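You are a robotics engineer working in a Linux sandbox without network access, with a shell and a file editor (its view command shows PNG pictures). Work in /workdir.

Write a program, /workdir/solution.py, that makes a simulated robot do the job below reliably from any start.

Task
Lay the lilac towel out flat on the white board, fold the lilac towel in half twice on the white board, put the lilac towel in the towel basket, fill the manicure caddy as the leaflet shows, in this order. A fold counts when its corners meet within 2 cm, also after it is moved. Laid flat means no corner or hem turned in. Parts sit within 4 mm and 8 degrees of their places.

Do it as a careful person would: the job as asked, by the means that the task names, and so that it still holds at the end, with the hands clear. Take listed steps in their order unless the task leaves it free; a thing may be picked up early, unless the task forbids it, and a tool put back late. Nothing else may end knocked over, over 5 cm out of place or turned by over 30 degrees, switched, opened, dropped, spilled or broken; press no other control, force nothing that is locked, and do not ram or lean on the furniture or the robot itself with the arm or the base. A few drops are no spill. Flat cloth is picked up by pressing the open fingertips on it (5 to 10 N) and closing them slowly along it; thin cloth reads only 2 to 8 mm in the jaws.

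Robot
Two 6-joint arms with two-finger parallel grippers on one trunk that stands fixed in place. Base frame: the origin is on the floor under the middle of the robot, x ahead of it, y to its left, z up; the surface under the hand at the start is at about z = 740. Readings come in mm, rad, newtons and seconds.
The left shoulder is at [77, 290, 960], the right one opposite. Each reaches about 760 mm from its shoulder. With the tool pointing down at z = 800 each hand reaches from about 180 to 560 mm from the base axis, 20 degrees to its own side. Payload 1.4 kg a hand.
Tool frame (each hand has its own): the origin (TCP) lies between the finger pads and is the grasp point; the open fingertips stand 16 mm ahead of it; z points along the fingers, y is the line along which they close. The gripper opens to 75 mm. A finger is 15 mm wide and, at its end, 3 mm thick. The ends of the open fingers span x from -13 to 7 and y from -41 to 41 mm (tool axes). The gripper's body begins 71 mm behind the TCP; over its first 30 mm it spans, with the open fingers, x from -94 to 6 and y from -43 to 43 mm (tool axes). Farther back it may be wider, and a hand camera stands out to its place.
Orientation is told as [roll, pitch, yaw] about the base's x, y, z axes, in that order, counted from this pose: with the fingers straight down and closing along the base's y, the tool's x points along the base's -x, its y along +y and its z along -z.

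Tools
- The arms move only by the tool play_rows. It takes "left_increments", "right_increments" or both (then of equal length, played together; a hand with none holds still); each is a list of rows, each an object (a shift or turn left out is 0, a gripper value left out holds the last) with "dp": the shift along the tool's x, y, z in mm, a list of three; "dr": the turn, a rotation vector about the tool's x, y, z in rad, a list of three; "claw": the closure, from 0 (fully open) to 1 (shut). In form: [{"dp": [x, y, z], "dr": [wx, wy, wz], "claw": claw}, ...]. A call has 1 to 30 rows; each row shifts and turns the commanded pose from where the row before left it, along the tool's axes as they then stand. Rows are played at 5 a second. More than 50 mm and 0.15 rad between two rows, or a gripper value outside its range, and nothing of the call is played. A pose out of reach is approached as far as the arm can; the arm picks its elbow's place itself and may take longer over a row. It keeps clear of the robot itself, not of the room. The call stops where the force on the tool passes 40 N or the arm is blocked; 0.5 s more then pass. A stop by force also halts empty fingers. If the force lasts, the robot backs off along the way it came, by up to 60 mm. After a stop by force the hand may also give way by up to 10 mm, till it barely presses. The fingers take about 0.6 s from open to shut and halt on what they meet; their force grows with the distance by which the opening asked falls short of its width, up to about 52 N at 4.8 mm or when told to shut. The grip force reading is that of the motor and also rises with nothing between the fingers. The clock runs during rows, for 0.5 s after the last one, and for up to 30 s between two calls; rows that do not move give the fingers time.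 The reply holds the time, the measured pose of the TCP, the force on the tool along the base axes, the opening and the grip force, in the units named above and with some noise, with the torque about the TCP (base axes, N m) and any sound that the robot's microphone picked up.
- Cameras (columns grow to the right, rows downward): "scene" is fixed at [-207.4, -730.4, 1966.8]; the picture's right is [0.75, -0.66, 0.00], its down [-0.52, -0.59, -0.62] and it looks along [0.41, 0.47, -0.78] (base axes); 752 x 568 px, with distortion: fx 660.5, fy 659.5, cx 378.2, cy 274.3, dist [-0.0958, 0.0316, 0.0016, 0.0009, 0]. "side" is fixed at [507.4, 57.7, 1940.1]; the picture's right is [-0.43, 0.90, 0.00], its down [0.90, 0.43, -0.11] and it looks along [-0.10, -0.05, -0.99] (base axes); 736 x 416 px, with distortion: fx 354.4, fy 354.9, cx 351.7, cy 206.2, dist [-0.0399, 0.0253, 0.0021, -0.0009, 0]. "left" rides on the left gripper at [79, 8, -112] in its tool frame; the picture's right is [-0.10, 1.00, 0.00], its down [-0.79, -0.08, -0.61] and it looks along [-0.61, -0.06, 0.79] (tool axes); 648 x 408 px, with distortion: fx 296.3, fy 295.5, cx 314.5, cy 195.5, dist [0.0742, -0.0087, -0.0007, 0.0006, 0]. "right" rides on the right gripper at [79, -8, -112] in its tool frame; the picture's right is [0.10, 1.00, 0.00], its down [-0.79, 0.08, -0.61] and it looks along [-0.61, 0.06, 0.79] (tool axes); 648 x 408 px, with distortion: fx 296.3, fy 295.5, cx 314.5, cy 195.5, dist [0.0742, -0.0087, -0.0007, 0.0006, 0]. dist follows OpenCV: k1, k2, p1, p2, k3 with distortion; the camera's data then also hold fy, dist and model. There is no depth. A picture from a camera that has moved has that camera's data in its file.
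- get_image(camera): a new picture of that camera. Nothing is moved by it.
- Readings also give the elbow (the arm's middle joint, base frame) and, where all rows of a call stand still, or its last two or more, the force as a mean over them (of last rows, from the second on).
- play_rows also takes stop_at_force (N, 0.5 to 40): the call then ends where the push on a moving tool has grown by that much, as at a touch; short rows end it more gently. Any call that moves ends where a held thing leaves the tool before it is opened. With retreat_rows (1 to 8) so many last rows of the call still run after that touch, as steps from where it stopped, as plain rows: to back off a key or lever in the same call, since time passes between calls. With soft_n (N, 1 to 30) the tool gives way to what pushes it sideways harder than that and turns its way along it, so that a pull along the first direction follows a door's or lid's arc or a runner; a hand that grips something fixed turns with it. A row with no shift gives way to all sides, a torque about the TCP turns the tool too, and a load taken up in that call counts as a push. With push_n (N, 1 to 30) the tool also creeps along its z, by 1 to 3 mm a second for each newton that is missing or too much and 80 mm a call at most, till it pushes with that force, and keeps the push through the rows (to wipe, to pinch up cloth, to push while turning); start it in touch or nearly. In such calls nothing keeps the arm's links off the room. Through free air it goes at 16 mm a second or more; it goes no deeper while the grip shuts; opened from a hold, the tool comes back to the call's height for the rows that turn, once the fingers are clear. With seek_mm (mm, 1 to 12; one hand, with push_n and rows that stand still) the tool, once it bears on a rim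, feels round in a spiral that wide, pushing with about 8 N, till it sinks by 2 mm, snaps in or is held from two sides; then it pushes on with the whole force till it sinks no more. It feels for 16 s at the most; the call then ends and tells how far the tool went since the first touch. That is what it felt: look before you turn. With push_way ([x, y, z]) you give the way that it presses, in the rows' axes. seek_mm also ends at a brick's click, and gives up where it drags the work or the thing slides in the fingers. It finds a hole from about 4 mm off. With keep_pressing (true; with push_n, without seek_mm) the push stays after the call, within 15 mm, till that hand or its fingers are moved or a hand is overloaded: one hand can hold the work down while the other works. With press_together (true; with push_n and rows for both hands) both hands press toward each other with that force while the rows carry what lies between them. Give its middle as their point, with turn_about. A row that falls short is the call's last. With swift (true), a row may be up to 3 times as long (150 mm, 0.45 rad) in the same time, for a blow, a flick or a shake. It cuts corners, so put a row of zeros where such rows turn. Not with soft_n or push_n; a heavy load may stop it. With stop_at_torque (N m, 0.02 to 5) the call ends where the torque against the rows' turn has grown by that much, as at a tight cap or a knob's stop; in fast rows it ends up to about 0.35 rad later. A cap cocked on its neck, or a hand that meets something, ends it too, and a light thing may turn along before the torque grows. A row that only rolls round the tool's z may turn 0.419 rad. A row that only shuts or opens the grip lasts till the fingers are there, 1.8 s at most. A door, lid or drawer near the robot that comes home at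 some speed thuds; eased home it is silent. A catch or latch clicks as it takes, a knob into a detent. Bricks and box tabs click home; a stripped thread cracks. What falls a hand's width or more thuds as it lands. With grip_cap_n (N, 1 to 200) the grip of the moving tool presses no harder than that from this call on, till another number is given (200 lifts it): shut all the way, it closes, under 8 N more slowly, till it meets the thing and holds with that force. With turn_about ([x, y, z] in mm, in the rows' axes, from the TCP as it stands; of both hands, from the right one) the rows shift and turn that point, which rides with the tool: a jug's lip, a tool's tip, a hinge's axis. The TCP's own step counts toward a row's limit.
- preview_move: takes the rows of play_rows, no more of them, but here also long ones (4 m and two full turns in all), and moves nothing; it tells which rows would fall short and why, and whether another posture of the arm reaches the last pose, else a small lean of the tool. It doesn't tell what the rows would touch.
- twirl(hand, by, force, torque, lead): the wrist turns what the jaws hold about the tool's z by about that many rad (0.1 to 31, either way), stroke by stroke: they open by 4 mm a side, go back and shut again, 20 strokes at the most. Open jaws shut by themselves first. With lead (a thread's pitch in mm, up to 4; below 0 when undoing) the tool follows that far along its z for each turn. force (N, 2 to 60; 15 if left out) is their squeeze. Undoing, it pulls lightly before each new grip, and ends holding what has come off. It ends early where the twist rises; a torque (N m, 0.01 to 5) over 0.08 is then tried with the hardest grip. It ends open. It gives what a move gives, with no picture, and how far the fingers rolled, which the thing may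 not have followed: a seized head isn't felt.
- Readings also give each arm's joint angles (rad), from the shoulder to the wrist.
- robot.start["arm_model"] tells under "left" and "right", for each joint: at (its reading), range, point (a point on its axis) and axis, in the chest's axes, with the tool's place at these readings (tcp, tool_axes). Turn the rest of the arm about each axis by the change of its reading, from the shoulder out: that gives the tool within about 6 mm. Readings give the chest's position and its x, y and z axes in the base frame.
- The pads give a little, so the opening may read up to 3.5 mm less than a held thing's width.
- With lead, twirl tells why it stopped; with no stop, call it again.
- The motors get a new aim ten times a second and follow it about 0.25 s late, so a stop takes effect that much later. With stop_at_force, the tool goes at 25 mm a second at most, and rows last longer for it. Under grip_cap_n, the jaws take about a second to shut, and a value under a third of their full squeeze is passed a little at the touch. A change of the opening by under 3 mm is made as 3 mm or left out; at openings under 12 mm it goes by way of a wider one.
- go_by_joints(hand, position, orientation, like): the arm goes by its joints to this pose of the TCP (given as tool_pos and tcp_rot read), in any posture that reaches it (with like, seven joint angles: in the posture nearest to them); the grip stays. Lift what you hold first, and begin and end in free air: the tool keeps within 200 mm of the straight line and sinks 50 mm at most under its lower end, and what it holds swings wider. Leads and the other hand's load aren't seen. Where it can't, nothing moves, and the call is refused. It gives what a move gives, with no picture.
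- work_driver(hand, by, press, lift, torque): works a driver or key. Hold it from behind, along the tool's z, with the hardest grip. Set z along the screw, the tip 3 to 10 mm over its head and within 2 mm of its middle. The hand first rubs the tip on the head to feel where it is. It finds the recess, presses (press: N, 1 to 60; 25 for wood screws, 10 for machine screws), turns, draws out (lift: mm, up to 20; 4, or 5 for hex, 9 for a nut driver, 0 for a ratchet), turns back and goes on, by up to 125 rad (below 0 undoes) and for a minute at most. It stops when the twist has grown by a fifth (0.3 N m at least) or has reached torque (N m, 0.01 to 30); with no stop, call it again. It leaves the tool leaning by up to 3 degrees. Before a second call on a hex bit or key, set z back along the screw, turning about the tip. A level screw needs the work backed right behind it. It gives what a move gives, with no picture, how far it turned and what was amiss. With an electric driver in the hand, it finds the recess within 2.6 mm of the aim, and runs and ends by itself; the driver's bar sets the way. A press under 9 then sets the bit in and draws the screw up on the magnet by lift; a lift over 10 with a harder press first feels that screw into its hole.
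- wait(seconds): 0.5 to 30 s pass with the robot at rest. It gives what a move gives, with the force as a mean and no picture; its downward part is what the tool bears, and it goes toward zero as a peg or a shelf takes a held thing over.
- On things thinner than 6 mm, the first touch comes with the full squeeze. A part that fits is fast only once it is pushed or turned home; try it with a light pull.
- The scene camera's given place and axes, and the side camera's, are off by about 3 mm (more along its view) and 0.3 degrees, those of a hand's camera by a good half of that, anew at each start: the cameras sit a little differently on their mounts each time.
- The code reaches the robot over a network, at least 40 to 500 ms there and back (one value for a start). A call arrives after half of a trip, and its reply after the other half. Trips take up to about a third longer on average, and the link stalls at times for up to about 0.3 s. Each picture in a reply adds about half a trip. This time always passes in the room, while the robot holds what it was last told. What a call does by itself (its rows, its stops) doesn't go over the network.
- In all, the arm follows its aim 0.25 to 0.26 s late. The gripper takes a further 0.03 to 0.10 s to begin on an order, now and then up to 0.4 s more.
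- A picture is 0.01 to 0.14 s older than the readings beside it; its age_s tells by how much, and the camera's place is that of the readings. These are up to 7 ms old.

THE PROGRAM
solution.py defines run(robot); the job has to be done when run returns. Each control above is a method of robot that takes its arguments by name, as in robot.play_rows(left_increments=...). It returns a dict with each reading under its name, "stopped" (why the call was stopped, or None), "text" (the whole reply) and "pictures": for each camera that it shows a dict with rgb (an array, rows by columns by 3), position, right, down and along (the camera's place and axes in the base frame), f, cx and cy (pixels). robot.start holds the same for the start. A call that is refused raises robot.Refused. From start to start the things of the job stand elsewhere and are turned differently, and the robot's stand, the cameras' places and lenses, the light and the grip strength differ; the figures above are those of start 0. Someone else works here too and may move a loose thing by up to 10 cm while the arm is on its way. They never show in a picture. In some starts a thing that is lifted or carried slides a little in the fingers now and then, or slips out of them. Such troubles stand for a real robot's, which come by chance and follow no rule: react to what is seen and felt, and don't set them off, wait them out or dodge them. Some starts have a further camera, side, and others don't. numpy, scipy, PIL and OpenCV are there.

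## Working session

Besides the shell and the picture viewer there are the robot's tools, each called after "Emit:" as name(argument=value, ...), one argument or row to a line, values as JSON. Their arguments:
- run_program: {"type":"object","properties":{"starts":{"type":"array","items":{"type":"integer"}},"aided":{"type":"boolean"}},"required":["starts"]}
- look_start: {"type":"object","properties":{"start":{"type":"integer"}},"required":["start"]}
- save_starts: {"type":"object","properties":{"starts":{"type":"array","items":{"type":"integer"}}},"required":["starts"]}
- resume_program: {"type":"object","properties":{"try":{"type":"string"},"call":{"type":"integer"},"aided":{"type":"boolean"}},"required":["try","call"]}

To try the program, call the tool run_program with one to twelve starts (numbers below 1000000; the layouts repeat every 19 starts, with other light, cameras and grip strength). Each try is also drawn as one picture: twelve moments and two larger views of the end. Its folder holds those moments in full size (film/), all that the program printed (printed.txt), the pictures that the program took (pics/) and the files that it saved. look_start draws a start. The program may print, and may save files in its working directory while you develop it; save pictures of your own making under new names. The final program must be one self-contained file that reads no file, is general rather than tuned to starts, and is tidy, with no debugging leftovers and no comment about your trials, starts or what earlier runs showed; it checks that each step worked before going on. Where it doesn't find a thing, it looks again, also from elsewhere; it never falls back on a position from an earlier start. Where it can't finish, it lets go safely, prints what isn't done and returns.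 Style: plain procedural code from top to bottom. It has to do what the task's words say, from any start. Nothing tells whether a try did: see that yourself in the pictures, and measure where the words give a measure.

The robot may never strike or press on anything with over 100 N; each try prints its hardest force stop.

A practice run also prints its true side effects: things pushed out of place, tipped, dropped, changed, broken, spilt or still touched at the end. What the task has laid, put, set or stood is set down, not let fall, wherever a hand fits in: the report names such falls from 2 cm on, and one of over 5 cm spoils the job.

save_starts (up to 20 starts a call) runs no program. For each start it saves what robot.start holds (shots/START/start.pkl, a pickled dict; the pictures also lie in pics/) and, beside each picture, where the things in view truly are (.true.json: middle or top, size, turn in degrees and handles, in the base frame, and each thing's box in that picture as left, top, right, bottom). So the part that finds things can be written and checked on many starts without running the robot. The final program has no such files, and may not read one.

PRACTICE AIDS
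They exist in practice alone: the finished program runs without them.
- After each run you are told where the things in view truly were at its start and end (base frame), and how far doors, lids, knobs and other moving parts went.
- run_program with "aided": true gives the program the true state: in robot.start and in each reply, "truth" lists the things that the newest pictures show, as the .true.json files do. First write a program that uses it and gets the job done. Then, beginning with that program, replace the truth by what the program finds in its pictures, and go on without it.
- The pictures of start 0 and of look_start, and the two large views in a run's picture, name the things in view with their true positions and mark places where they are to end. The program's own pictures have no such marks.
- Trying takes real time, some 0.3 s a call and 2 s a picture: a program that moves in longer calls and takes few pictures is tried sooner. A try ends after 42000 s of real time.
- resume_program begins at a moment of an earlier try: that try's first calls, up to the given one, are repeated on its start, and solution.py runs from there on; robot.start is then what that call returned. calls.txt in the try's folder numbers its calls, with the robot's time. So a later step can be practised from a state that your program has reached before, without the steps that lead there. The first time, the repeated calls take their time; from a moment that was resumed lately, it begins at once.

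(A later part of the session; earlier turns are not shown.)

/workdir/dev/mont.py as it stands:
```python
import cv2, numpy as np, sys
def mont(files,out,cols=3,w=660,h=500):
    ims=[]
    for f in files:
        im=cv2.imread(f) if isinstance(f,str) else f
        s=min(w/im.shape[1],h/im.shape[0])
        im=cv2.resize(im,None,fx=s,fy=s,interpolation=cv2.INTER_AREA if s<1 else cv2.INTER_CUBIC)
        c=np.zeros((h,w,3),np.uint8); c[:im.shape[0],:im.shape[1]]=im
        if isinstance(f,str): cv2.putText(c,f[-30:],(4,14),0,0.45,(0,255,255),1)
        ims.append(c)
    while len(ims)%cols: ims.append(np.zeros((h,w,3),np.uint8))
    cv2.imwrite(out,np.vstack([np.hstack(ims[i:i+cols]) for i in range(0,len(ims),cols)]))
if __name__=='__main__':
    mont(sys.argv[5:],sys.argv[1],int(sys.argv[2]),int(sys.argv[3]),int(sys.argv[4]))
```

```bash
cd /workdir; cat src/62_flatten.py; cat src/50_outline.py
```

```text
# ---------------------------------------------------------------- laying the towel out flat
#
# Held by the two corners of one hem, the towel hangs open and can be laid down flat. Where no such two corners
# show, one hand draws the towel out over the board: its last end is a corner, and so is the one across from that.

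DIAGONAL_SPAN = 365.0


def flat_place(st):
    """Where the middle of the flat towel belongs, in the board's axes: on the board, and clear of the robot's shelf."""
    board = pose_of(st, "board")
    return np.array([max(395.0 - board[0], -23.0), np.clip(30 - board[1], 0, 15)])


def rated_corners(st, towel):
    """The outline's corners, each with the chance that it is one of the towel's own."""
    corners = towel_corners(towel)
    for corner in corners:
        hinted = [sure for place, sure in st.hints if norm(corner.place - place) < 40 and corner.opening < 2.0]
        corner.sure = max(corner.like, 0.12 * np.exp(-corner.opening), *hinted)
        corner.luck = np.exp(st.random.normal(0, 0.03 * st.rounds))
    return corners


def plan_corner(st, hand, corner, toward):
    """The best pinch at a corner for a pull toward this way, or None.

    Of the cloth in the fingers, lead is to face the other hand, or crease if the towel is laid on its other face.
    """
    hem, other = corner.sides[np.argsort(-corner.sides @ toward)]
    by_hem = hem @ toward > corner.inward @ toward
    options = [(0.2, corner.place, corner.inward, CORNER_DEPTH)]
    if by_hem and corner.like > 0.3:
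        options.append((0.0, corner.place + HEM_INSET * hem, square_to(hem, other), HEM_DEPTH))
    grips = []
    for cost, edge, inward, depth in options:
        lead, crease = (hem, square_to(inward, hem - other)) if by_hem else (inward, inward)
        grip = plan_pinch(st, hand, edge, inward, depth, corner.place if corner.like > 0.5 else None, facing=crease * by_hem)
        if grip is not None:
            grip.cost, grip.sure, grip.lead, grip.crease = grip.cost + cost, corner.sure, lead, crease
            grips.append(grip)
    return min(grips, key=lambda grip: grip.cost, default=None)


def cost_of_both(st, grips):
    """The cost of two pinches at once; without end if one is out of reach or the arms would meet."""
    if None in grips.values() or arms_apart(st, {hand: pinch_pose(grip, 20) for hand, grip in grips.items()}) < 15:
        return np.inf
    return sum(grip.cost for grip in grips.values())


def hem_shows(towel, a, b):
    """From 0 to 1: how plainly an edge runs all the way between two corners, with nothing lying across it."""
    share, across = np.linspace(0.22, 0.92, 36)[:, None], square_to(b - a, (0, 1))
    slope = np.abs(np.tensordot(across, np.gradient(towel.shade - towel.mask, CELL), 1))
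    first, last, bulge = [grid.ravel() for grid in np.meshgrid(*[np.arange(-reach, reach + 1, 3.0) for reach in (21, 9, 15)])]
    aside = (1 - share) * first + share * last + 4 * share * (1 - share) * bulge
    paths = read_map(towel, ndimage.maximum_filter(slope, 2), a + share[..., None] * (b - a) + aside[..., None] * across)
    grain = np.median(slope[towel.mask]) + 0.001
    return np.clip(np.percentile(paths, 12, axis=0).max() / grain - 1.3, 0, 1)


def pair_worth(towel, a, b):
    """What it is worth to hold these two corners: most those of a long hem, least those of a diagonal."""
    span = norm(a.place - b.place)
    if span < 190:
        return 0.0
    shows, chance = hem_shows(towel, a.place, b.place), a.sure * b.sure
    odds = 1 + 6 * shows * np.exp(-(min(abs(span - TOWEL_SHORT + 8), abs(span - TOWEL_LONG + 8)) / 25) ** 2)
    worth = np.interp(span, (190, 240, 290, 320, 385, 400), (0.0, 0.65, 0.65, 1.0, 1.0, 0.0)) * (0.25 + 0.75 * shows)
    return chance * odds / (1 + chance * (odds - 1)) * max(worth, 0.25 * (span > 340)) * a.luck * b.luck


def best_pair(st, towel, corners):
    """Pinches for both hands at the likely ends of a hem, or None."""
    best = (0.17, None)
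    for left in corners:
        for right in corners:
            way = right.place - left.place
            worth = pair_worth(towel, left, right) * (0.6 + 0.2 * (left.like + right.like)) * (way[1] < -0.25 * norm(way))
            if worth > best[0]:
                grips = {"left": plan_corner(st, "left", left, way), "right": plan_corner(st, "right", right, -way)}
                best = max(best, (worth * np.exp(-0.2 * cost_of_both(st, grips)), grips), key=lambda item: item[0])
    return best[1]


def best_turn(st, towel):
    """For an open towel that lies crosswise: pinches near the ends of a diagonal and the angle to turn it by; or None."""
    box = cv2.boxPoints(cv2.minAreaRect(outline(towel)[0].astype(np.float32))).astype(float)
    along = square_to(min(box[1] - box[0], box[2] - box[1], key=norm), (1, 0))
    if towel.area < 0.85 * TOWEL_LONG * TOWEL_SHORT or along[0] < 0.75:
        return None
    best, left = (np.inf, None), square_to(along, (0, 1))
    for sense in (1, -1):
        grips = {hand: plan_pinch(st, hand, box.mean(0) + SIDE[hand] * (sense * 130 * along + TOWEL_SHORT / 2 * left),
                                  -SIDE[hand] * left, HEM_DEPTH) for hand in HANDS}
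        angle = pose_of(st, "board")[2] + sense * np.pi / 2 - bearing(along)
        best = min(best, (cost_of_both(st, grips) + abs(angle), (grips, angle)), key=lambda item: item[0])
    return best[1]


def best_single(st, towel, corners, anywhere):
    """A pinch for one hand at the likeliest corner or, if asked for or where none is in reach, anywhere on the towel."""
    options = [(corner.sure * corner.luck, hand, plan_corner(st, hand, corner, corner.inward)) for corner in corners for hand in HANDS]
    inside = towel.grid[ndimage.binary_erosion(towel.mask, iterations=12)]
    for spot in st.random.permutation(inside)[:6]:
        for hand in HANDS:
            inward = heading(azimuth(hand, spot) + np.pi / 2)
            grip = plan_pinch(st, hand, spot - 20 * inward, inward, CORNER_DEPTH)
            if grip is not None:
                grip.sure = 0.0
            options.append((10.0 if anywhere else 0.005, hand, grip))
    options = [(worth * np.exp(-0.5 * grip.cost + 0.15 * SIDE[hand]), {hand: grip}) for worth, hand, grip in options if grip is not None]
    if not options:
        raise GiveUp("the towel is out of reach")
    return max(options, key=lambda item: item[0])[1]


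def turned(grip, way, to):
    """The pinch's axes, turned about the upright so that this way of the cloth in it points that way."""
    return turn(2, bearing(to) - bearing(way)) @ grip.axes


def draw_out(st, hand):
    """Let the towel hang from one hand, then trail it over the board to that hand's side, keeping hold."""
    grip, board = st.grips[hand], pose_of(st, "board")
    begin = np.array([np.clip(board[0] - 110, 280, 350), board[1] - (190 if hand == "left" else -150)])
    end = np.array([np.clip(board[0] + 130, 520, 610), board[1] + 190 * SIDE[hand]])
    axes, tip = turned(grip, grip.inward, begin - end), tip_now(st, hand)
    grip.lead = grip.crease = grip.inward
    park(st, [OTHER[hand]])
    over = at_height((tip[:2] + board[:2]) / 2, max(tip[2], 1000))
    if not carry(st, {hand: [(over, pose_now(st, hand)[1]), (at_height(begin, 1190), axes)]}, 35):
        return False
    way = [(at_height(begin + share * (end - begin), z), axes) for share, z in ((0.12, 1130), (0.5, 980), (0.85, 860), (1, 815))]
    return carry(st, {hand: way}, 25)


def second_corner(st, hand):
    """While the other hand holds the towel: a pinch for this one at another corner, or None."""
    other, tip, points = st.grips[OTHER[hand]], tip_now(st, OTHER[hand]), board_points(st)
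    towel = towel_map(st, look_over(st, hand, points[norm(points[:, :2] - tip[:2]) > 170]))
    edge, raised = outline(towel)[0], tip[2] > BOARD_Z + 40
    if not len(edge):
        return None
    st.hints = [(edge[norm(edge - tip[:2]).argmax()], 0.45)] * int(raised)
    held = SimpleNamespace(place=tip[:2] + (45 if raised else 25) * unit(tip[:2] - edge.mean(0)), sure=0.9, luck=1.0)
    best = (0.05, None)
    for corner in rated_corners(st, towel) if other.sure > 0.3 else ():
        worth = pair_worth(towel, held, corner)
        grip = plan_corner(st, hand, corner, held.place - corner.place) if worth > best[0] else None
        if grip is not None and arms_apart(st, {hand: pinch_pose(grip, 20), OTHER[hand]: pose_now(st, OTHER[hand])}) > 15:
            best = max(best, (worth * np.exp(-0.3 * grip.cost), grip), key=lambda item: item[0])
    return best[1]


def spread_out(st):
    """Lift the towel by both hands, pull its hem straight and lay it down from the board's near end to its far end.

    Gives the span between the hands, or zero if the towel was lost.
    """
    grips, board = dict(st.grips), pose_of(st, "board")
    tips = {hand: tip_now(st, hand) for hand in HANDS}
    way, middle = (tips["left"] - tips["right"])[:2], (tips["left"] + tips["right"])[:2] / 2
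    axes = {hand: turned(grip, grip.lead if SIDE[hand] * cross(grip.lead, grip.inward) < 0 else grip.crease,
                         -SIDE[hand] * heading(board[2] + np.pi / 2)) for hand, grip in grips.items()}
    ahead, aside = flat_place(st)

    def ways(half, *spots):
        return {hand: [(placed(board, [x, aside + SIDE[hand] * half, z]), axes[hand]) for x, z in spots] for hand in HANDS}

    half, hang = np.clip(norm(way) / 2 - 15, 95, 145), np.clip(430.0 - board[0], -60, 60)
    swing, centre = wrap(board[2] + np.pi / 2 - bearing(way)), placed(board, [hang, aside, 0])[:2]
    lift = {hand: [(at_height(middle + share * (centre - middle) + SIDE[hand] * reach * heading(bearing(way) + share * swing), z),
                    axes[hand] if share > 0.6 else turn(2, share * swing) @ pose_now(st, hand)[1])
                   for share, reach, z in ((0, norm(way) / 2 - 10, 880), (0.35, half, 1000), (0.7, half, 1060), (1, half, 1080))] for hand in HANDS}
    if not carry(st, lift, 30):
        return 0.0
    for half in np.arange(half + 15, 240, 12.5):
        if not carry(st, ways(half, (hang, 1080)), 10):
            return 0.0
        span = norm(tip_now(st, "left") - tip_now(st, "right"))
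        if 2 * half - span > 14:
            break
    length, end = TOWEL_SHORT - 30, ahead + TOWEL_SHORT / 2 - 30
    if span < 285:
        length, end, aside = TOWEL_LONG - 30, min(end + 92, 668 - board[0]), np.clip(-board[1], -50, 50)
    spots = [(end - back, BOARD_Z + up) for back, up in ((length + 25, length + 60), (length + 12, length + 10),
                                                         (0.65 * length, 0.69 * length), (0.22 * length, 0.26 * length), (0, 10))]
    if not carry(st, ways(span / 2 + 2, spots[0]), 25) or not carry(st, ways(span / 2 + 2, *spots[1:]), 20):
        return 0.0
    sure, beyond = (0.85, (0, 28)) if span > DIAGONAL_SPAN else (0.55, (20, 20))
    st.hints = [(tip_now(st, hand)[:2] + turn(2, board[2])[:2, :2] @ (beyond[0], SIDE[hand] * beyond[1]), sure) for hand in HANDS]
    return span


def turn_round(st, angle):
    """Slide the open towel round on the board, and to its place."""
    grips = dict(st.grips)
    middle = (grips["left"].tip + grips["right"].tip) / 2
    shift = placed(pose_of(st, "board"), [*flat_place(st), BOARD_Z]) - at_height(middle, BOARD_Z)
    carry(st, {hand: [(at_height(middle + share * shift + 1.01 * turn(2, share * angle) @ (grip.tip - middle), BOARD_Z + 14),
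                       turn(2, share * angle) @ grip.axes) for share in np.linspace(0, 1, 9)] for hand, grip in grips.items()}, 16)
    st.hints = []


def work_toward_hem(st):
    """Go from the present hold to one at the two ends of a hem, and spread the towel by that."""
    lying = False
    for _ in range(4):
        if len(st.grips) == 1:
            hand = next(iter(st.grips))
            second = (lying or draw_out(st, hand)) and second_corner(st, OTHER[hand])
            if not second or not pinch(st, {OTHER[hand]: second}):
                return
        lying = spread_out(st) > DIAGONAL_SPAN
        if lying:
            let_go(st, ["right"])
            st.grips["left"].lead = st.grips["left"].crease = st.grips["left"].inward
            st.grips["left"].sure = 0.9
        if len(st.grips) != 1:
            return


def open_up(st, towel):
    """One round of opening the towel; it ends with the hands empty. Rounds that gain nothing lead to a fresh start."""
    st.rounds += 1
    st.stale, st.widest = (st.stale + 1) * (towel.area < st.widest + 3000), max(st.widest, towel.area)
    corners = rated_corners(st, towel)
    grips, angle = best_turn(st, towel) or (best_pair(st, towel, corners), None)
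    if grips is None or st.stale > 3:
        grips, angle = best_single(st, towel, corners, st.rounds % 8 == 0), None
        st.widest = 0.0
    if not pinch(st, grips):
        lay_back(st)
    elif angle is not None:
        turn_round(st, angle)
    else:
        work_toward_hem(st)
    set_down(st)


def set_down(st):
    """Lower the hands that hold the towel to the board, let go, and take all hands up."""
    low = {hand: [(at_height(tip_now(st, hand), BOARD_Z + 20), pose_now(st, hand)[1])] for hand in st.grips if tip_now(st, hand)[2] > BOARD_Z + 30}
    if low:
        carry(st, low, 20)
    hands = [hand for hand in HANDS if hand in st.grips or tip_now(st, hand)[2] < 800]
    if hands:
        let_go(st, hands)


# ---------------------------------------------------------------- seeing the towel

TOWEL_LONG, TOWEL_SHORT = 366.0, 274.0
CLOTH_Z = 748.0
CELL = 2.0


def lilac(colours):
    """About zero on white, grey and wood, high on the towel."""
    return np.log((colours[..., 0] + 1) * (colours[..., 2] + 1) / (colours[..., 1] + 1) ** 2)


def towel_map(st, view, z=CLOTH_Z):
    """The towel as this view shows it on a level about the board: its mask, what is in sight, and its shading."""
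    middle = pose_of(st, "board")[:2]
    grid = level_grid(middle - (320, 600), middle + (320, 380), CELL, z)
    pixels = project(view, grid)
    colours = sample(view.soft, pixels)
    seen = in_sight(view, pixels) & (unit(view.place - grid)[..., 2] > 0.35)
    score = cv2.GaussianBlur(lilac(colours), (0, 0), 0.7)
    cool = seen & (warmth(colours) < 0.45)
    near = cool & (np.abs(grid[..., 0] - middle[0]) < 220) & (grid[..., 1] < middle[1] + 230)
    mask = np.zeros(seen.shape, bool)
    if (score[near] > 0.2).sum() > 200:
        cloth = np.median(score[near & (score > 0.16)])
        labels, count = ndimage.label(ndimage.binary_opening(cool & (score > cloth - 0.17)))
        sizes = ndimage.sum(near, labels, np.arange(1, count + 1))
        mask = ndimage.binary_fill_holes(np.isin(labels, 1 + np.flatnonzero(sizes > 0.2 * sizes.max(initial=0))))
    return SimpleNamespace(grid=grid[..., :2], mask=mask, seen=seen, shade=np.log(colours.sum(-1) + 1), view=view,
                           area=mask.sum() * CELL ** 2)


def read_map(towel, layer, points):
    return sample(layer, ((np.asarray(points)[..., :2] - towel.grid[0, 0]) / CELL)[..., ::-1])


def outline(towel):
    """Points 2 mm apart round the towel, counterclockwise, and which of them are true edge, not the end of sight."""
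    fine = cv2.resize(cv2.GaussianBlur(towel.mask.astype(np.float32), (0, 0), 0.6), None, fx=2, fy=2) > 0.4
    contours = cv2.findContours(fine.astype(np.uint8), cv2.RETR_EXTERNAL, cv2.CHAIN_APPROX_NONE)[0]
    if not contours:
        return np.zeros((0, 2)), np.zeros(0, bool)
    points = towel.grid[0, 0] + (max(contours, key=len)[:, 0, ::-1] - 0.5) * CELL / 2
    points = ndimage.gaussian_filter1d(points, 1.5, axis=0, mode="wrap")
    if cv2.contourArea(points.astype(np.float32), True) < 0:
        points = points[::-1]
    run = np.r_[0, np.cumsum(norm(np.diff(points, axis=0)))]
    points = np.stack([np.interp(np.arange(0, run[-1], 2.0), run, column) for column in points.T], -1)
    return points, read_map(towel, ndimage.binary_erosion(towel.seen, iterations=2), points) > 0.9


def fit_line(points):
    middle = points.mean(0)
    way = np.linalg.svd(points - middle, full_matrices=False)[2][0]
    return middle, way * np.sign(way @ (points[-1] - points[0]))


def cross(a, b):
    return a[..., 0] * b[..., 1] - a[..., 1] * b[..., 0]


def towel_corners(towel):
    """The outline's corners: place, the ways and straight lengths of the two sides, and how like a hem's corner each is."""
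    points, real = outline(towel)
    if len(points) < 80:
        return []
    ahead, behind = np.roll(points, -13, 0) - points, np.roll(points, 13, 0) - points
    angle = (bearing(behind) - bearing(ahead)) % (2 * np.pi)
    corners = []
    for index in np.flatnonzero((angle == ndimage.minimum_filter1d(angle, 19, mode="wrap")) & (angle < 2.35) & real):
        lines, lengths = [], []
        for sense in (1, -1):
            chosen = (index + sense * np.arange(4, min(200, len(points) // 2))) % len(points)
            side, count = points[chosen], 12
            while count < len(side) and real[chosen[count]]:
                middle, way = fit_line(side[:count + 1])
                if np.abs(cross(side[:count + 1] - middle, way)).max() > 2.2 + 0.022 * count:
                    break
                count += 3
            lines.append((fit_line(side[:min(count, 28)]), fit_line(side[:count])[1]))
            lengths.append(2.0 * count + 6 if real[chosen[:9]].all() else 0.0)
        ((a, a_way), a_far), ((b, b_way), b_far) = lines
        place = a + a_way * cross(b - a, b_way) / (cross(a_way, b_way) + 1e-9)
        blunt = norm(points - place).min()
        if blunt > 14:
            place = points[index]
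        opening = (bearing(b_way) - bearing(a_way)) % (2 * np.pi)
        inside = place + np.arange(7, 46, 2.0)[:, None, None] * a_way + np.arange(7, 46, 2.0)[None, :, None] * b_way
        rough = np.percentile(norm(np.stack(np.gradient(read_map(towel, towel.shade, inside), 2.0), -1)), 95)
        flaws = ((opening - np.pi / 2) / 0.2) ** 2 + (max(blunt - 3, 0) / 4) ** 2 + (max(rough - 0.004, 0) / 0.008) ** 2
        flaws += sum((max(75 - length, 0) / 35) ** 2 for length in lengths)
        corners.append(SimpleNamespace(place=place, sides=np.array([a_far, b_far]), lengths=np.array(lengths), opening=opening,
                                       inward=unit(a_way + b_way), like=1 / (1 + flaws)))
    return corners


def corner_near(towel, place, within):
    """The place of the outline's corner that is nearest to this one, or None."""
    places = [corner.place for corner in towel_corners(towel) if corner.opening > 1.0 and norm(corner.place - place) < within]
    return min(places, key=lambda found: norm(found - place), default=None)


def see_towel(st):
    """A map of the whole towel, from further places if the first picture does not show all of it."""
    views, best, points = [], (0.0, None), board_points(st)
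    for hand in ("right", "left", "right", "left"):
        park(st, [OTHER[hand]])
        loosen(st, "board", 1.0)
        view = look_over(st, hand, points, views)
        if not st.board_seen:
            locate_board(st, [view])
            park(st, [OTHER[hand]])
            view = look_over(st, hand, board_points(st))
        views.append(view)
        towel = towel_map(st, view)
        if towel.area < 12000:
            points = board_points(st) - [0, 300 * (hand == "left"), 0]
            continue
        edge, real = outline(towel)
        best = max(best, (real.mean(), towel), key=lambda item: item[0])
        if best[0] > 0.98:
            break
        points = at_height(edge.mean(0) + (edge[::8] - edge.mean(0)) * 1.3, CLOTH_Z)
    if best[1] is None:
        raise GiveUp("the towel is not to be seen")
    return best[1]


def as_rectangle(st, view, size, z):
    """The towel's corners by (far, hand), if it lies squarely on the board as a smooth rectangle of this size."""
    towel, board = towel_map(st, view, z), pose_of(st, "board")
    edge = outline(towel)[0]
    if len(edge) < 80:
        return None
    local = local_to(board, edge)
    tips = [(local @ way).argmax() for way in rectangle((2, 2))]
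    sides = [edge[np.arange(a, b + len(edge) * (b < a)) % len(edge)] for a, b in zip(tips, np.roll(tips, -1))]
    if min(map(len, sides)) < 40:
        return None
    places = []
    for before, after in zip(sides[-1:] + sides[:-1], sides):
        (a, a_way), (b, b_way) = fit_line(before[-40:-6]), fit_line(after[6:40])
        places.append(a + a_way * cross(b - a, b_way) / (cross(a_way, b_way) + 1e-9))
    places = np.array(places)
    spans = local_to(board, places) - local_to(board, np.roll(places, -1, 0))
    flaws = {"area": abs(towel.area / np.prod(size) - 1) * size[0] / 13,
             "size": np.abs(norm(spans) - np.tile(size, 2)).max() / 21,
             "skew": abs(norm(places[0] - places[2]) - norm(places[1] - places[3])) / 42,
             "blunt": norm(places - edge[tips]).max() / 16,
             "bent": max(np.abs(cross(side - a, unit(b - a))).max() for side, a, b in zip(sides, places, np.roll(places, -1, 0))) / 18,
             "turned": np.abs(spans[1::2, 0]).max() / size[1] / 0.2,
             "off": (np.abs(local) / (BOARD_SIZE / 2)).max()}
    st.flaws = flaws
    return dict(zip(((1, "left"), (0, "left"), (0, "right"), (1, "right")), places)) if max(flaws.values()) < 1 else None
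```

```bash
cd /workdir; cat src/90_run.py dev/rig.py dev/e7.py; cat dev/t41.py dev/show.sh
```

```text
# ---------------------------------------------------------------- the job

def start_state(robot):
    start = robot.start
    st = SimpleNamespace(robot=robot, reply=start, camera={}, aim={}, seen_at={}, adrift={hand: False for hand in HANDS})
    st.bottles, st.in_hand, st.white = leaflet_order(), None, np.array([220.0, 205.0, 185.0])
    st.grips, st.hints, st.missed, st.random = {}, [], np.zeros(2), np.random.default_rng(0)
    st.rounds, st.stale, st.widest = 0, 0, 0.0
    st.belief = np.zeros(52)
    st.doubt = np.diag(np.r_[ARM_SIGMA, ARM_SIGMA, [100.0, 100.0, 1.0] * 2] ** 2)
    for hand in HANDS:
        place, axes = read_pose(start, hand)
        view = raw_view(hand, start["pictures"][hand] if hand in start.get("pictures", {})
                        else robot.get_image(camera=hand)["pictures"][hand])
        view.place, view.axes = axes.T @ (view.place - place), axes.T @ view.axes
        st.camera[hand] = view
        st.aim[hand] = st.seen_at[hand] = joints_for(hand, place, axes)
    return st


def let_go_safely(st):
    """Put down whatever the hands hold and take them out of the way."""
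    try:
        set_down(st)
        if st.in_hand is not None:
            bottle, plan = st.in_hand
            plan.put = plan.take
            stand_bottle(st, bottle, plan, bottle.foot)
        park(st, HANDS)
    except (GiveUp, st.robot.Refused) as trouble:
        print("The hands could not be cleared:", trouble)


def run(robot):
    st = start_state(robot)
    undone = ["flatten, fold and put away the towel", "fill the manicure caddy"]
    try:
        locate_board(st, [make_view(st, name, picture) for name, picture in robot.start["pictures"].items()])
        for step in (tend_towel, fill_caddy):
            step(st)
            park(st, HANDS)
            undone.pop(0)
        print("The towel lies folded in its basket and the caddy is filled.")
    except (GiveUp, robot.Refused) as trouble:
        print(f"Stopped: {trouble}. Not done: {'; '.join(undone)}.")
        let_go_safely(st)


# ======== experiment rig (development only)
import os, pickle, time, copy, traceback
np.set_printoptions(precision=1, suppress=True, linewidth=200)
RUN = int(os.path.basename(os.getcwd()).split('_')[0]) if os.path.basename(os.getcwd())[0].isdigit() else int(os.environ.get('RUN', 0))
START = int(os.getcwd().split('_start')[-1].split('_')[0]) if '_start' in os.getcwd() else 0


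class Logged:
    def __init__(self, robot):
        self.robot, self.start, self.Refused, self.log, self.st, self.truth, self.tag = robot, robot.start, robot.Refused, [], None, robot.start.get('truth'), ''
        self.known = {}
        self.t0 = time.time()
        self.note(robot.start)

    def note(self, r):
        for t in r.get('truth') or []:
            if 'centre' in t: self.known[t['name']] = t

    def __getattr__(self, name):
        def call(**kw):
            r = getattr(self.robot, name)(**kw)
            self.note(r)
            keep = {k: v for k, v in r.items() if k not in ('pictures', 'truth')}
            keep['pictures'] = {c: {k: v for k, v in p.items() if k != 'rgb'} for c, p in (r.get('pictures') or {}).items()}
            self.log.append(dict(n=len(self.log) + 1, call=name, kw=kw, tag=self.tag, r=keep, real=time.time() - self.t0, truth=dict(self.known),
                                 aim=dict(self.st.aim) if self.st else None, belief=self.st.belief.copy() if self.st else None,
                                 doubt=self.st.doubt.astype(np.float32) if self.st and name == 'get_image' else None,
                                 seen_at=dict(self.st.seen_at) if self.st else None))
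            if r.get('stopped') or 'out of reach' in r.get('text', ''):
                say("   !! call", len(self.log), self.tag, r.get('stopped'), [l for l in r['text'].split(chr(10)) if 'reach' in l])
            return r
        return call

    def save(self):
        pickle.dump(self.log, open('log.pkl', 'wb'))


def mine(st, p):
    """A true place in my frame (by the board)."""
    b = st.robot.known['white board']
    p = np.asarray(p, float)
    return placed(pose_of(st, 'board'), at_height(local_to(np.array([*b['centre'][:2], np.radians(b['yaw'] + 90)]), p), p[..., 2]))


def own_corners(st):
    return mine(st, st.robot.known['lilac towel']['own_corners'])


def tell(st, tag, hands=()):
    st.robot.tag = tag
    t = st.robot.known.get('lilac towel', {})
    s = '%s #%d t=%.0f real=%.0f open=%s' % (tag, len(st.robot.log), st.reply['t'], time.time() - st.robot.t0, t.get('lies_open'))
    for h in hands:
        p, R = pose_now(st, h)
        s += ' | %s %s w=%.1f F=%s' % (h[0], p, st.reply[h + '_grip_width'], st.reply[h + '_force'])
        if t:
            c = (own_corners(st) - p) @ R
            k = norm(c).argmin()
            s += ' corner%d in tool %s' % (k, c[k])
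    say(s)


def resumed(robot):
    """The state that an earlier try had at the call from which this one goes on."""
    import glob
    here = robot.start
    for d in sorted(glob.glob('/workdir/runs/*_start%d' % START) + glob.glob('/workdir/runs/*_start%d_*' % START), reverse=True):
        if not os.path.exists(d + '/log.pkl') or os.path.samefile(d, '.'): continue
        L = pickle.load(open(d + '/log.pkl', 'rb'))
        for i, l in enumerate(L):
            r = l['r']
            if 't' in r and abs(r['t'] - here['t']) < 0.6 and all(norm(np.subtract(r[h + '_tool_pos'], here[h + '_tool_pos'])) < 1.5 for h in HANDS):
                say('resumed from', d, l['n'], r['t'], here['t'])
                first = pickle.load(open(d + '/start.pkl', 'rb'))
                st = start_state(SimpleNamespace(start=first))
                shots = [e for e in L if e['doubt'] is not None]
                st.doubt = ([e for e in shots if e['n'] > l['n']] or shots[-1:])[0]['doubt'].astype(float)
                st.robot, st.reply, st.belief, st.aim, st.seen_at = robot, here, l['belief'].copy(), dict(l['aim']), dict(l['seen_at'])
                robot.known = {**l['truth'], **robot.known}
                return st, first
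    raise SystemExit('no such moment')


def experiment(robot, body):
    robot = Logged(robot)
    if robot.start['t'] > 0.5:
        st, first = resumed(robot)
    else:
        st, first = start_state(robot), robot.start
    robot.st = st
    pickle.dump({k: ({c: {**p, 'rgb': np.zeros(p['rgb'].shape, np.uint8)} for c, p in v.items() if c in HANDS} if k == 'pictures' else v) for k, v in first.items()}, open('start.pkl', 'wb'))
    try:
        body(st)
    except Exception:
        say(traceback.format_exc())
    finally:
        robot.save()


def say(*a):
    with open('res.txt', 'a') as f: print(*a, file=f)
print_ = print



DEPTH = [0]
def trace(name, after=None, before=None):
    """Log each call of a function of the program."""
    inner = globals()[name]
    def outer(st, *a, **k):
        n0, t0, tag = len(st.robot.log), st.reply['t'], st.robot.tag
        label = ' '.join([name] + [x if isinstance(x, str) else x.name for x in a if isinstance(x, str) or hasattr(x, 'socket')])
        st.robot.tag = label
        if before: say('  ' * DEPTH[0] + '> ' + label, before(st, *a, **k))
        DEPTH[0] += 1
        try: r = inner(st, *a, **k)
        finally: DEPTH[0] -= 1; st.robot.tag = tag
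        try: extra = after(st, r, *a, **k) if after else r
        except Exception as e: extra = 'log failed %r' % e
        if extra != 'quiet': say('  ' * DEPTH[0] + label, '#%d-%d t=%.0f+%.0f' % (n0, len(st.robot.log), t0, st.reply['t'] - t0), extra)
        if DEPTH[0] <= 1: st.robot.save()
        return r
    globals()[name] = outer


def ints(x): return np.round(x).astype(int).tolist()
def r1(x): return np.round(x, 1).tolist()
NAMES={'remover':'remover bottle','cuticle oil':'cuticle oil bottle','hand cream':'hand cream pot','base coat':'base coat bottle','red lacquer':'red lacquer bottle','plum lacquer':'plum lacquer bottle','top coat':'top coat bottle'}
def true_foot(st,b):
    t=st.robot.known[NAMES[b.name]]; return np.array([*t['centre'][:2],t['centre'][2]-b.height/2])
def true_hole(st,b):
    c=st.robot.known['manicure caddy']; return placed([*c['centre'][:2],np.radians(c['yaw'])],at_height(b.socket,CADDY_Z))
def rel(st,b): return r1(true_foot(st,b)-true_hole(st,b)), st.robot.known[NAMES[b.name]]['tilt']


def trace_bottles():
    trace('locate_board', lambda st, r, v: r1(pose_of(st, 'board')[:2] - st.robot.known['white board']['centre'][:2]))
    trace('survey_kit', lambda st, r: (r1(pose_of(st, 'caddy')[:2] - mine(st, st.robot.known['manicure caddy']['centre'])[:2]),
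          [None if b.foot is None else int(norm((b.foot - mine(st, true_foot(st, b)))[:2])) for b in st.bottles]))
    trace('take_bottle', lambda st, r, b, p, t: (r, 'hold', p.hold, 'lean %.2f tilt %.1f' % (np.arccos(-p.take[2, 2]), p.tilt), st.reply['left_grip_width'], st.reply['left_grip_force']))
    trace('look_with_bottle', lambda st, r, b, p, *a: (bool(r), 'mid', r1(held_pose(st, p)[0] + b.height / 2 * (held_pose(st, p)[1] - UP) - socket_of(st, b, CADDY_Z)), 'true', rel(st, b)))
    trace('release_bottle', lambda st, r, b, p: 'quiet', lambda st, b, p: (r1(held_pose(st, p)[0] - socket_of(st, b, CADDY_Z)), rel(st, b)))
    trace('seat_bottle', lambda st, r, b, p: (r, rel(st, b)))
    trace('stand_bottle', lambda st, r, b, *a: rel(st, b))
    trace('in_socket', lambda st, r, b, v: 'quiet' if r else (len(v), rel(st, b)))
    trace('fill_socket', lambda st, r, b: '')
    trace('fill_caddy', lambda st, r: [rel(st, b) for b in st.bottles])


def towel_truth(st): return st.robot.known.get('lilac towel', {})
def near_true(st, p):
    d = norm(own_corners(st)[:, :2] - np.asarray(p)[:2]); return '%d:%d' % (d.argmin(), d.min())
def in_tool(st, h):
    p, R = pose_now(st, h); c = (own_corners(st) - p) @ R; k = norm(c).argmin()
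    return '%s w%.1f c%d%s' % (h[0], st.reply[h + '_grip_width'], k, ints(c[k]))
def on_board(st): return [ints(at_height(local_to(pose_of(st, 'board'), c), c[2] - BOARD_Z)) for c in own_corners(st)]
def gaps(st):
    c = own_corners(st); d = norm(c[:, None, :2] - c[None, :, :2]); e = norm(c[:, None] - c[None])
    return 'pairs %s spread %d (3d %d)' % (sorted(ints(np.sort(d, 1)[:, 1])), d.max(), e.max())
def flaws(st): return {k: round(float(v), 1) for k, v in st.flaws.items() if v >= 0.9} if isinstance(getattr(st, 'flaws', 0), dict) else ''


class Late(Exception): pass


def trace_cloth(limit=1e9):
    def seen(st, r):
        return 'open %s area %.2f' % (towel_truth(st).get('lies_open'), r.area / 100300), ['%.2f@%s' % (c.like, near_true(st, c.place)) for c in towel_corners(r) if c.like > 0.1]
    inner = globals()['see_towel']
    def limited(st):
        if st.reply['t'] - st.robot.start['t'] > limit: raise Late()
        return inner(st)
    globals()['see_towel'] = limited
    trace('see_towel', seen)
    trace('shape_of', lambda st, r, towel, reached: (r and r[0], flaws(st), on_board(st)) if r or reached or towel.area > 90000 else 'quiet')
    trace('open_up', lambda st, r, t: 'quiet')
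    trace('pinch', lambda st, r, grips, *a: (r, ['%s %.2f d%d' % (in_tool(st, h), getattr(g, 'sure', 1), g.depth) for h, g in grips.items()]))
    trace('draw_out', lambda st, r, h: (r, in_tool(st, h)))
    trace('second_corner', lambda st, r, h: r and '%.2f@%s' % (r.sure, near_true(st, r.edge)))
    trace('spread_out', lambda st, r: ('span %d' % r, [in_tool(st, h) for h in HANDS]))
    trace('lay_back', lambda st, r: '')
    trace('turn_round', lambda st, r, a: ('%.2f' % a, on_board(st)))
    trace('fold_over', lambda st, r, *a: (r, [in_tool(st, h) for h in st.grips], gaps(st)))
    for name in ('fold_forward', 'fold_across', 'put_away'): trace(name, lambda st, r, c: (r, gaps(st), on_board(st)))
    trace('find_basket', lambda st, r: ('fit %.2f' % st.flaws, r1(r[0][:2] - mine(st, st.robot.known['towel basket']['centre'])[:2])))
    trace('in_basket', lambda st, r: (r, st.flaws, gaps(st), ints(own_corners(st)[:, 2])))
    trace('tend_towel', lambda st, r: 'TOWEL DONE')
trace_bottles(); trace_cloth(380)
def body(st):
    locate_board(st,[make_view(st,n,p) for n,p in st.robot.start['pictures'].items()])
    try: tend_towel(st)
    except (Late, GiveUp) as e: say('cloth stopped', repr(e)); return
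    park(st,HANDS)
    if st.reply['t']<0: fill_caddy(st); park(st,HANDS)
def run(robot): experiment(robot,body)
from load import *
# fold pinches: measured depth against the overhang after release
for run in sys.argv[1:]:
  for d in sorted(glob.glob(f'/workdir/runs/{run}_start*'),key=lambda d:int(d.split('start')[-1])):
    T=Try(d); st=T.st; L=T.L
    def at(i,h):
        l=L[i]; st.belief=l['belief']; st.seen_at=l['seen_at']; st.reply=l['r']; return tip_now(st,h),T.corners(i),pose_now(st,h)[1]
    for i,l in enumerate(L):
        if l['tag']=='fold_over' and L[i-1]['tag']=='pinch':
            j=i
            while L[j]['tag']=='fold_over': j+=1
            two='right_increments' in l['kw']
            for h in HANDS if two else ['left']:
                t0,c0,R=at(i-3,h); t1,c1,_=at(i-2,h); t2,c2,_=at(j-1 if 't' in L[j-1]['r'] else j,h); t3,c3,_=at(j+1,h)
                inw=unit(R[:,1]*[1,1,0]); inw*=np.sign(inw@(c0.mean(0)-t0)); side=np.cross(UP,inw); side*=np.sign(side@(c0.mean(0)-t0) if two else -side[0])
                order=np.argsort(norm(c0-t0))
                if two:
                    k=order[0]; far=[m for m in order[1:] if abs((c0[m]-c0[k])@side)<100][0]
                    print(T.k,h[0],'edge-t0 %4.0f sweep %3.0f depth %3.0f drag %3.0f | flapz %3.0f | over %3.0f | aimed %3.0f result %3.0f | inset %3.0f -> %3.0f side %3.0f  z %2.0f'%((c0[k]-t0)@inw,(t1-t0)@inw,(t1-c0[k])@inw,(c1[far]-c0[far])@inw,c1[k][2]-t1[2],(c3[k]-t2)@inw,(c3[far]-t2)@inw,(c3[k]-c3[far])@inw,(t1-c0[k])@side,(t2-c3[k])@side,(c3[k]-c3[far])@side,c3[k][2]-745))
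                else:
                    a,b=sorted(order[:2],key=lambda m:c3[m][2]); lo,l2=sorted(order[2:],key=lambda m:c3[m][2])
                    print(T.k,'   2nd: edge-t0 %4.0f sweep %3.0f depth(top) %3.0f drag %3.0f | over top %3.0f 3rd %3.0f | aimed %3.0f | inset %3.0f -> %3.0f, target %3.0f'%((c0[b]-t0)@inw,(t1-t0)@inw,(t1-c0[b])@inw,(c1[lo]-c0[lo])@inw,(c3[b]-t2)@inw,(c3[a]-t2)@inw,(c3[lo]-t2)@inw,(t1-c0[b])@side,(t2-c3[b])@side,(t2-c3[lo])@side))
#!/bin/sh
# show.sh RUN starts...
r=$1; shift
for k in "$@"; do echo "== $k"; sed -e 's/np.True_/T/; s/np.False_/F/; s/True/T/g; s/False/F/g; s/see_towel/SEE/; s/second_corner/2nd/; s/draw_out/draw/; s/spread_out/spread/; s/array//g' /workdir/runs/${r}_start$k/res.txt | tr -d "'" | sed 's/, /,/g; s/^ *//; s/ t=\([0-9]*\)+[0-9]*/ \1/' | grep -v "^locate\|^fold_over\|^find_basket\|^draw.*(T" | cut -c1-150; done
```

```bash
cd /workdir/dev; cat t40.py; cat load.py | head -60; for k in 57 62 65 69 72; do grep -h "fold_across\|put_away\|in_basket\|pinch" ../runs/014_start$k/res.txt | tail -5 | cut -c1-220; echo; done
```

```text
from load import *
# corners in the tool frame during a stretch of calls: t40.py RUN START hand a b
run,k,h,a,b=sys.argv[1],int(sys.argv[2]),sys.argv[3],int(sys.argv[4]),int(sys.argv[5])
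T=Try(f'/workdir/runs/{run}_start{k}'); st=T.st
for i in range(a-1,b):
    l=T.L[i]
    if 't' not in l['r']: continue
    st.belief=l['belief']; st.seen_at=l['seen_at']; st.reply=l['r']; c=T.corners(i); tip=tip_now(st,h); R=pose_now(st,h)[1]
    print(k,i+1,l['tag'][:9],'tip',np.int32(tip),'z',np.round(R[:,2],2).tolist(),'w%.0f'%l['r'][h+'_grip_width'],[np.int32(np.round(p-tip)).tolist() for p in c])
# rebuild views from a try's log
import sys,pickle,glob,json,os; sys.path.insert(0,'/workdir/dev')
from core import *
from mont import mont
np.set_printoptions(precision=1,suppress=True,linewidth=200)
class Try:
    def __init__(s,d):
        s.d=d; s.L=pickle.load(open(d+'/log.pkl','rb')); k=int(d.rstrip('/').split('_start')[-1]); s.k=k
        pics={c:s.picture('%s/pics/000_%s.png'%(d,c)) for c in ('left','right','scene','side') if os.path.exists('%s/pics/000_%s.png'%(d,c))}
        if os.path.exists(d+'/start.pkl'): start=pickle.load(open(d+'/start.pkl','rb'))
        else: start=pickle.load(open(f'/workdir/shots/{k}/start.pkl','rb'))
        s.start=start; s.st=start_state(SimpleNamespace(start=start))
        files=sorted(glob.glob(d+'/pics/*.png'),key=lambda f:int(os.path.basename(f).split('_')[0])); files=[f for f in files if not os.path.basename(f).startswith('000')]
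        s.shots=[i for i,l in enumerate(s.L) if l['call']=='get_image']
        s.file=dict(zip(s.shots,files))
    def picture(s,f):
        p=json.load(open(f[:-4]+'.json')); p['rgb']=cv2.imread(f)[:,:,::-1].copy(); return p
    def view(s,i):
        """view of log entry i, with the calibration as it was after that picture"""
        l=s.L[i]; st=s.st; nxt=s.L[min(i+1,len(s.L)-1)]
        st.reply=[e['r'] for e in s.L[:i] if 't' in e['r']][-1] if any('t' in e['r'] for e in s.L[:i]) else s.start
        st.belief=nxt['belief'].copy(); st.seen_at=dict(nxt['seen_at']); st.doubt=l['doubt'].astype(float); st.aim=dict(l['aim'])
        c=l['kw']['camera']; p=dict(l['r']['pictures'][c]); p['rgb']=cv2.imread(s.file[i])[:,:,::-1].copy()
        v=make_view(st,c,p)
        if i==len(s.L)-1 and c in HANDS: v=register(st,v,'board',board_edges,(28,12,5,3),40) or v
        return v
    def mine(s,i,p):
        b=s.L[i]['truth']['white board']; p=np.asarray(p,float)
        return placed(pose_of(s.st,'board'),at_height(local_to(np.array([*b['centre'][:2],np.radians(b['yaw']+90)]),p),p[...,2]))
    def corners(s,i): return s.mine(i,s.L[i]['truth']['lilac towel']['own_corners'])
def ortho(v,B,z=748,step=1.0,half=(240,280)):
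    g=level_grid(B[:2]-half,B[:2]+half,step,z); px=project(v,g)
    im=sample(v.rgb,px)[...,::-1]*(0.5+0.5*in_sight(v,px))[...,None]
    return np.ascontiguousarray(im[::-1,::-1]).astype(np.uint8), (lambda p: np.stack([g[-1,-1,1]-np.asarray(p)[...,1],g[-1,-1,0]-np.asarray(p)[...,0]],-1)/step)
    pinch #73-81 t=184+18 (True, ['l w7.4 c3[-48, 5, -2] 1.00 d55'])
  fold_across #73-89 t=184+36 (True, 'pairs [2, 2, 4, 13] spread 17 (3d 22)', [[33, -117, 22], [31, -120, 3], [29, -121, 9], [23, -132, 21]])
    pinch #94-101 t=230+17 (True, ['r w8.6 c3[-41, -16, 5] 1.00 d50'])
  put_away #92-106 t=227+41 (True, 'pairs [6, 6, 10, 19] spread 25 (3d 25)', [[-111, -427, 18], [-106, -418, 3], [-102, -422, 8], [-126, -415, 11]])
  in_basket #106-108 t=268+3 (np.True_, (array([153.6, 198.7]), array([116.7,  86. ])), 'pairs [6, 6, 10, 19] spread 25 (3d 25)', [763, 748, 753, 756])

    pinch #79-86 t=191+14 (True, ['l w10.6 c3[-30, 4, -4] 1.00 d55'])
  fold_across #79-93 t=191+34 (True, 'pairs [6, 6, 8, 26] spread 30 (3d 31)', [[18, -115, 19], [21, -127, 4], [16, -121, 10], [-9, -129, 14]])
    pinch #102-109 t=245+16 (True, ['r w9.2 c3[-24, -2, 3] 1.00 d50'])
  put_away #99-114 t=237+43 (True, 'pairs [11, 11, 14, 14] spread 32 (3d 32)', [[-153, -437, 15], [-164, -437, 8], [-167, -419, 8], [-163, -406, 16]])
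  in_basket #114-116 t=280+3 (np.True_, (array([155.3, 190.5]), array([96. , 93.6])), 'pairs [11, 11, 14, 14] spread 32 (3d 32)', [760, 753, 753, 761])

    pinch #119-128 t=258+17 (True, ['l w8.1 c3[-46, 18, 7] 1.00 d55'])
  fold_across #119-136 t=258+32 (True, 'pairs [2, 2, 9, 13] spread 18 (3d 28)', [[32, -167, 27], [21, -178, 3], [22, -176, 9], [26, -185, 15]])
    pinch #141-148 t=300+15 (True, ['r w8.3 c3[-41, -19, 9] 1.00 d50'])
  put_away #139-153 t=296+37 (True, 'pairs [12, 12, 14, 47] spread 57 (3d 59)', [[-110, -465, 22], [-79, -417, 4], [-112, -451, 3], [-123, -447, 4]])
  in_basket #153-155 t=334+3 (np.True_, (array([148.2, 191.5]), array([111.6,  79.5])), 'pairs [12, 12, 14, 47] spread 57 (3d 59)', [767, 749, 748, 749])

    pinch #73-81 t=171+17 (True, ['l w7.4 c3[-47, 6, -2] 1.00 d55'])
  fold_across #73-89 t=171+40 (True, 'pairs [4, 4, 8, 11] spread 18 (3d 27)', [[41, -96, 24], [46, -114, 3], [41, -108, 9], [39, -110, 21]])
    pinch #94-102 t=222+18 (True, ['r w8.1 c3[-48, -9, 0] 1.00 d50'])
  put_away #92-107 t=218+42 (True, 'pairs [4, 4, 5, 11] spread 17 (3d 22)', [[-108, -459, 21], [-119, -457, 3], [-123, -449, 7], [-120, -452, 15]])
  in_basket #107-109 t=260+3 (np.True_, (array([153.1, 189.4]), array([111.3,  86.6])), 'pairs [4, 4, 5, 11] spread 17 (3d 22)', [766, 748, 752, 760])

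    pinch #121-129 t=323+19 (True, ['l w6.0 c3[-31, 18, 21] 1.00 d55'])
  fold_across #121-137 t=323+36 (True, 'pairs [1, 1, 7, 9] spread 13 (3d 22)', [[-20, -144, 14], [-16, -138, 10], [-15, -139, 3], [-21, -131, 23]])
    pinch #142-150 t=370+20 (True, ['r w8.2 c1[-42, -22, 9] 1.00 d50'])
  put_away #140-155 t=366+44 (True, 'pairs [2, 2, 4, 4] spread 9 (3d 20)', [[-112, -476, 12], [-112, -474, 7], [-105, -478, 3], [-103, -475, 23]])
  in_basket #155-157 t=410+3 (np.True_, (array([143.4, 189.5]), array([99.7, 79.3])), 'pairs [2, 2, 4, 4] spread 9 (3d 20)', [757, 752, 748, 768])
```

```bash
cd /workdir/dev; python3 t40.py 014 57 right 98 107; echo; python3 t40.py 014 72 right 146 156; echo; python3 t40.py 014 65 right 145 154; echo; python3 t40.py 014 69 right 99 108
```

```text
57 98 pinch tip [ 456 -181  754] z [0.17, 0.16, -0.97] w62 [[57, -7, 14], [56, -10, -6], [54, -10, 0], [48, -20, 13]]
57 99 pinch tip [ 455 -182  749] z [0.17, 0.16, -0.97] w62 [[57, -4, 21], [57, -8, -1], [55, -8, 6], [48, -19, 19]]
57 100 pinch tip [ 460 -165  755] z [0.17, 0.14, -0.97] w9 [[47, -11, 45], [34, -29, -8], [41, -27, 6], [42, -25, 18]]
57 101 pinch tip [ 458 -164  782] z [0.17, 0.16, -0.97] w9 [[47, -10, 43], [23, -27, -28], [46, -18, 3], [40, -24, 15]]
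57 102 put_away tip [471 -67 974] z [0.28, 0.22, -0.93] w9 [[44, -15, 46], [20, -38, -9], [51, -15, 10], [41, -27, 17]]
57 103 put_away tip [ 528 -454  982] z [0.26, -0.19, -0.95] w8 [[-12, -47, 42], [-34, -17, -9], [-12, -47, 6], [-22, -38, 10]]
57 104 put_away tip [ 404 -446  770] z [0.2, -0.18, -0.96] w8 [[-16, -44, 40], [-30, -18, -23], [-15, -44, 6], [-24, -35, 11]]
57 105 put_away tip [ 400 -444  767] z [0.19, -0.17, -0.97] w45 [[-26, -42, 39], [-32, -35, -19], [-18, -45, 7], [-37, -35, 18]]
57 106 put_away tip [ 400 -443  845] z [0.19, -0.17, -0.97] w45 [[-38, -50, -82], [-33, -41, -97], [-29, -45, -92], [-53, -38, -89]]
57 107 find_bask tip [ 361 -362 1165] z [0.67, 0.07, -0.74] w0 [[1, -131, -403], [6, -122, -418], [10, -126, -413], [-14, -119, -410]]

72 146 pinch tip [ 444 -119  792] z [0.14, 0.19, -0.97] w61 [[60, -19, -34], [64, -13, -38], [65, -14, -45], [59, -6, -25]]
72 147 pinch tip [ 445 -120  754] z [0.15, 0.19, -0.97] w61 [[58, -18, 4], [63, -13, 0], [64, -14, -7], [57, -6, 15]]
72 148 pinch tip [ 444 -121  749] z [0.14, 0.18, -0.97] w61 [[60, -16, 8], [64, -11, 5], [66, -12, -2], [57, -4, 22]]
72 149 pinch tip [ 446 -103  756] z [0.15, 0.16, -0.98] w9 [[49, -27, 15], [45, -29, 11], [51, -33, 7], [45, -11, 44]]
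72 150 pinch tip [ 445 -104  784] z [0.15, 0.18, -0.97] w8 [[49, -22, 12], [45, -24, 9], [52, -27, 5], [45, -8, 42]]
72 151 put_away tip [444  -8 976] z [0.25, 0.25, -0.94] w8 [[50, -23, 15], [40, -26, 17], [53, -28, 12], [43, -11, 45]]
72 152 put_away tip [ 574 -399  980] z [0.37, -0.17, -0.91] w8 [[-15, -53, 3], [-20, -42, 16], [-27, -54, 8], [-10, -50, 41]]
72 153 put_away tip [ 452 -409  772] z [0.22, -0.14, -0.96] w8 [[-19, -51, 4], [-27, -39, 8], [-27, -54, -2], [-8, -49, 38]]
72 154 put_away tip [ 445 -408  767] z [0.2, -0.14, -0.97] w45 [[-30, -54, -8], [-33, -55, -15], [-26, -62, -19], [-19, -59, 13]]
72 155 put_away tip [ 444 -407  844] z [0.19, -0.13, -0.97] w45 [[-32, -63, -87], [-32, -61, -92], [-25, -65, -96], [-23, -62, -76]]
72 156 find_bask tip [ 388 -302 1158] z [0.7, 0.1, -0.7] w0 [[24, -168, -402], [24, -166, -407], [31, -170, -411], [33, -167, -391]]

65 145 pinch tip [449 -75 754] z [0.16, 0.18, -0.97] w62 [[66, -3, 18], [55, -14, -6], [56, -12, 0], [60, -21, 7]]
65 146 pinch tip [447 -77 750] z [0.15, 0.17, -0.97] w62 [[66, -1, 22], [56, -12, -2], [57, -10, 4], [60, -19, 11]]
65 147 pinch tip [448 -64 753] z [0.14, 0.15, -0.98] w8 [[65, -10, 35], [37, -31, -5], [50, -31, 3], [46, -24, 11]]
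65 148 pinch tip [445 -67 777] z [0.14, 0.17, -0.98] w8 [[63, -6, 34], [34, -29, -7], [48, -28, -1], [43, -23, 9]]
65 149 put_away tip [451  29 974] z [0.32, 0.3, -0.9] w8 [[56, -12, 42], [18, -34, -22], [49, -28, 3], [41, -26, 13]]
65 150 put_away tip [ 522 -304  981] z [0.18, -0.16, -0.97] w8 [[0, -66, 32], [-28, -14, -25], [-23, -49, 4], [-20, -38, 13]]
65 151 put_away tip [ 394 -300  768] z [0.19, -0.16, -0.97] w8 [[-2, -67, 33], [9, -17, -20], [-22, -50, 5], [-20, -40, 13]]
65 152 put_away tip [ 393 -302  767] z [0.18, -0.16, -0.97] w45 [[-18, -68, 10], [10, -19, -19], [-23, -49, -16], [-31, -41, -4]]
65 153 put_away tip [ 394 -302  846] z [0.18, -0.16, -0.97] w45 [[-22, -74, -79], [10, -26, -97], [-24, -60, -98], [-35, -56, -97]]
65 154 find_bask tip [ 386 -241 1190] z [0.66, 0.16, -0.73] w0 [[-14, -134, -423], [17, -86, -441], [-16, -120, -442], [-27, -116, -441]]

69 99 pinch tip [ 460 -150  755] z [0.13, 0.2, -0.97] w62 [[60, 4, 16], [66, -13, -7], [61, -7, -1], [59, -9, 11]]
69 100 pinch tip [ 459 -152  748] z [0.13, 0.19, -0.97] w62 [[58, 5, 23], [66, -12, -1], [60, -6, 5], [58, -8, 19]]
69 101 pinch tip [ 459 -134  751] z [0.13, 0.18, -0.97] w8 [[52, 7, 40], [57, -17, 20], [56, -9, 23], [50, -9, 30]]
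69 102 pinch tip [ 457 -137  777] z [0.13, 0.19, -0.97] w8 [[54, 3, 34], [56, -16, 14], [53, -10, 16], [50, -10, 21]]
69 103 put_away tip [450 -38 969] z [0.24, 0.25, -0.94] w8 [[52, 2, 36], [58, -13, 10], [52, -14, 16], [48, -13, 23]]
69 104 put_away tip [ 529 -452  982] z [0.27, -0.19, -0.95] w8 [[0, -57, 30], [-33, -49, 4], [-22, -48, 10], [-18, -47, 19]]
69 105 put_away tip [ 401 -450  769] z [0.2, -0.17, -0.97] w8 [[-5, -62, 25], [-25, -55, -2], [-22, -48, 10], [-20, -47, 16]]
69 106 put_away tip [ 400 -449  768] z [0.19, -0.16, -0.97] w45 [[-16, -63, 0], [-28, -60, -20], [-31, -52, -10], [-28, -57, -3]]
69 107 put_away tip [ 399 -449  845] z [0.19, -0.17, -0.97] w45 [[-16, -64, -80], [-27, -63, -98], [-31, -55, -94], [-28, -58, -86]]
69 108 find_bask tip [ 420 -367 1160] z [0.65, 0.08, -0.75] w0 [[-36, -145, -394], [-47, -144, -412], [-51, -136, -408], [-48, -139, -400]]
```

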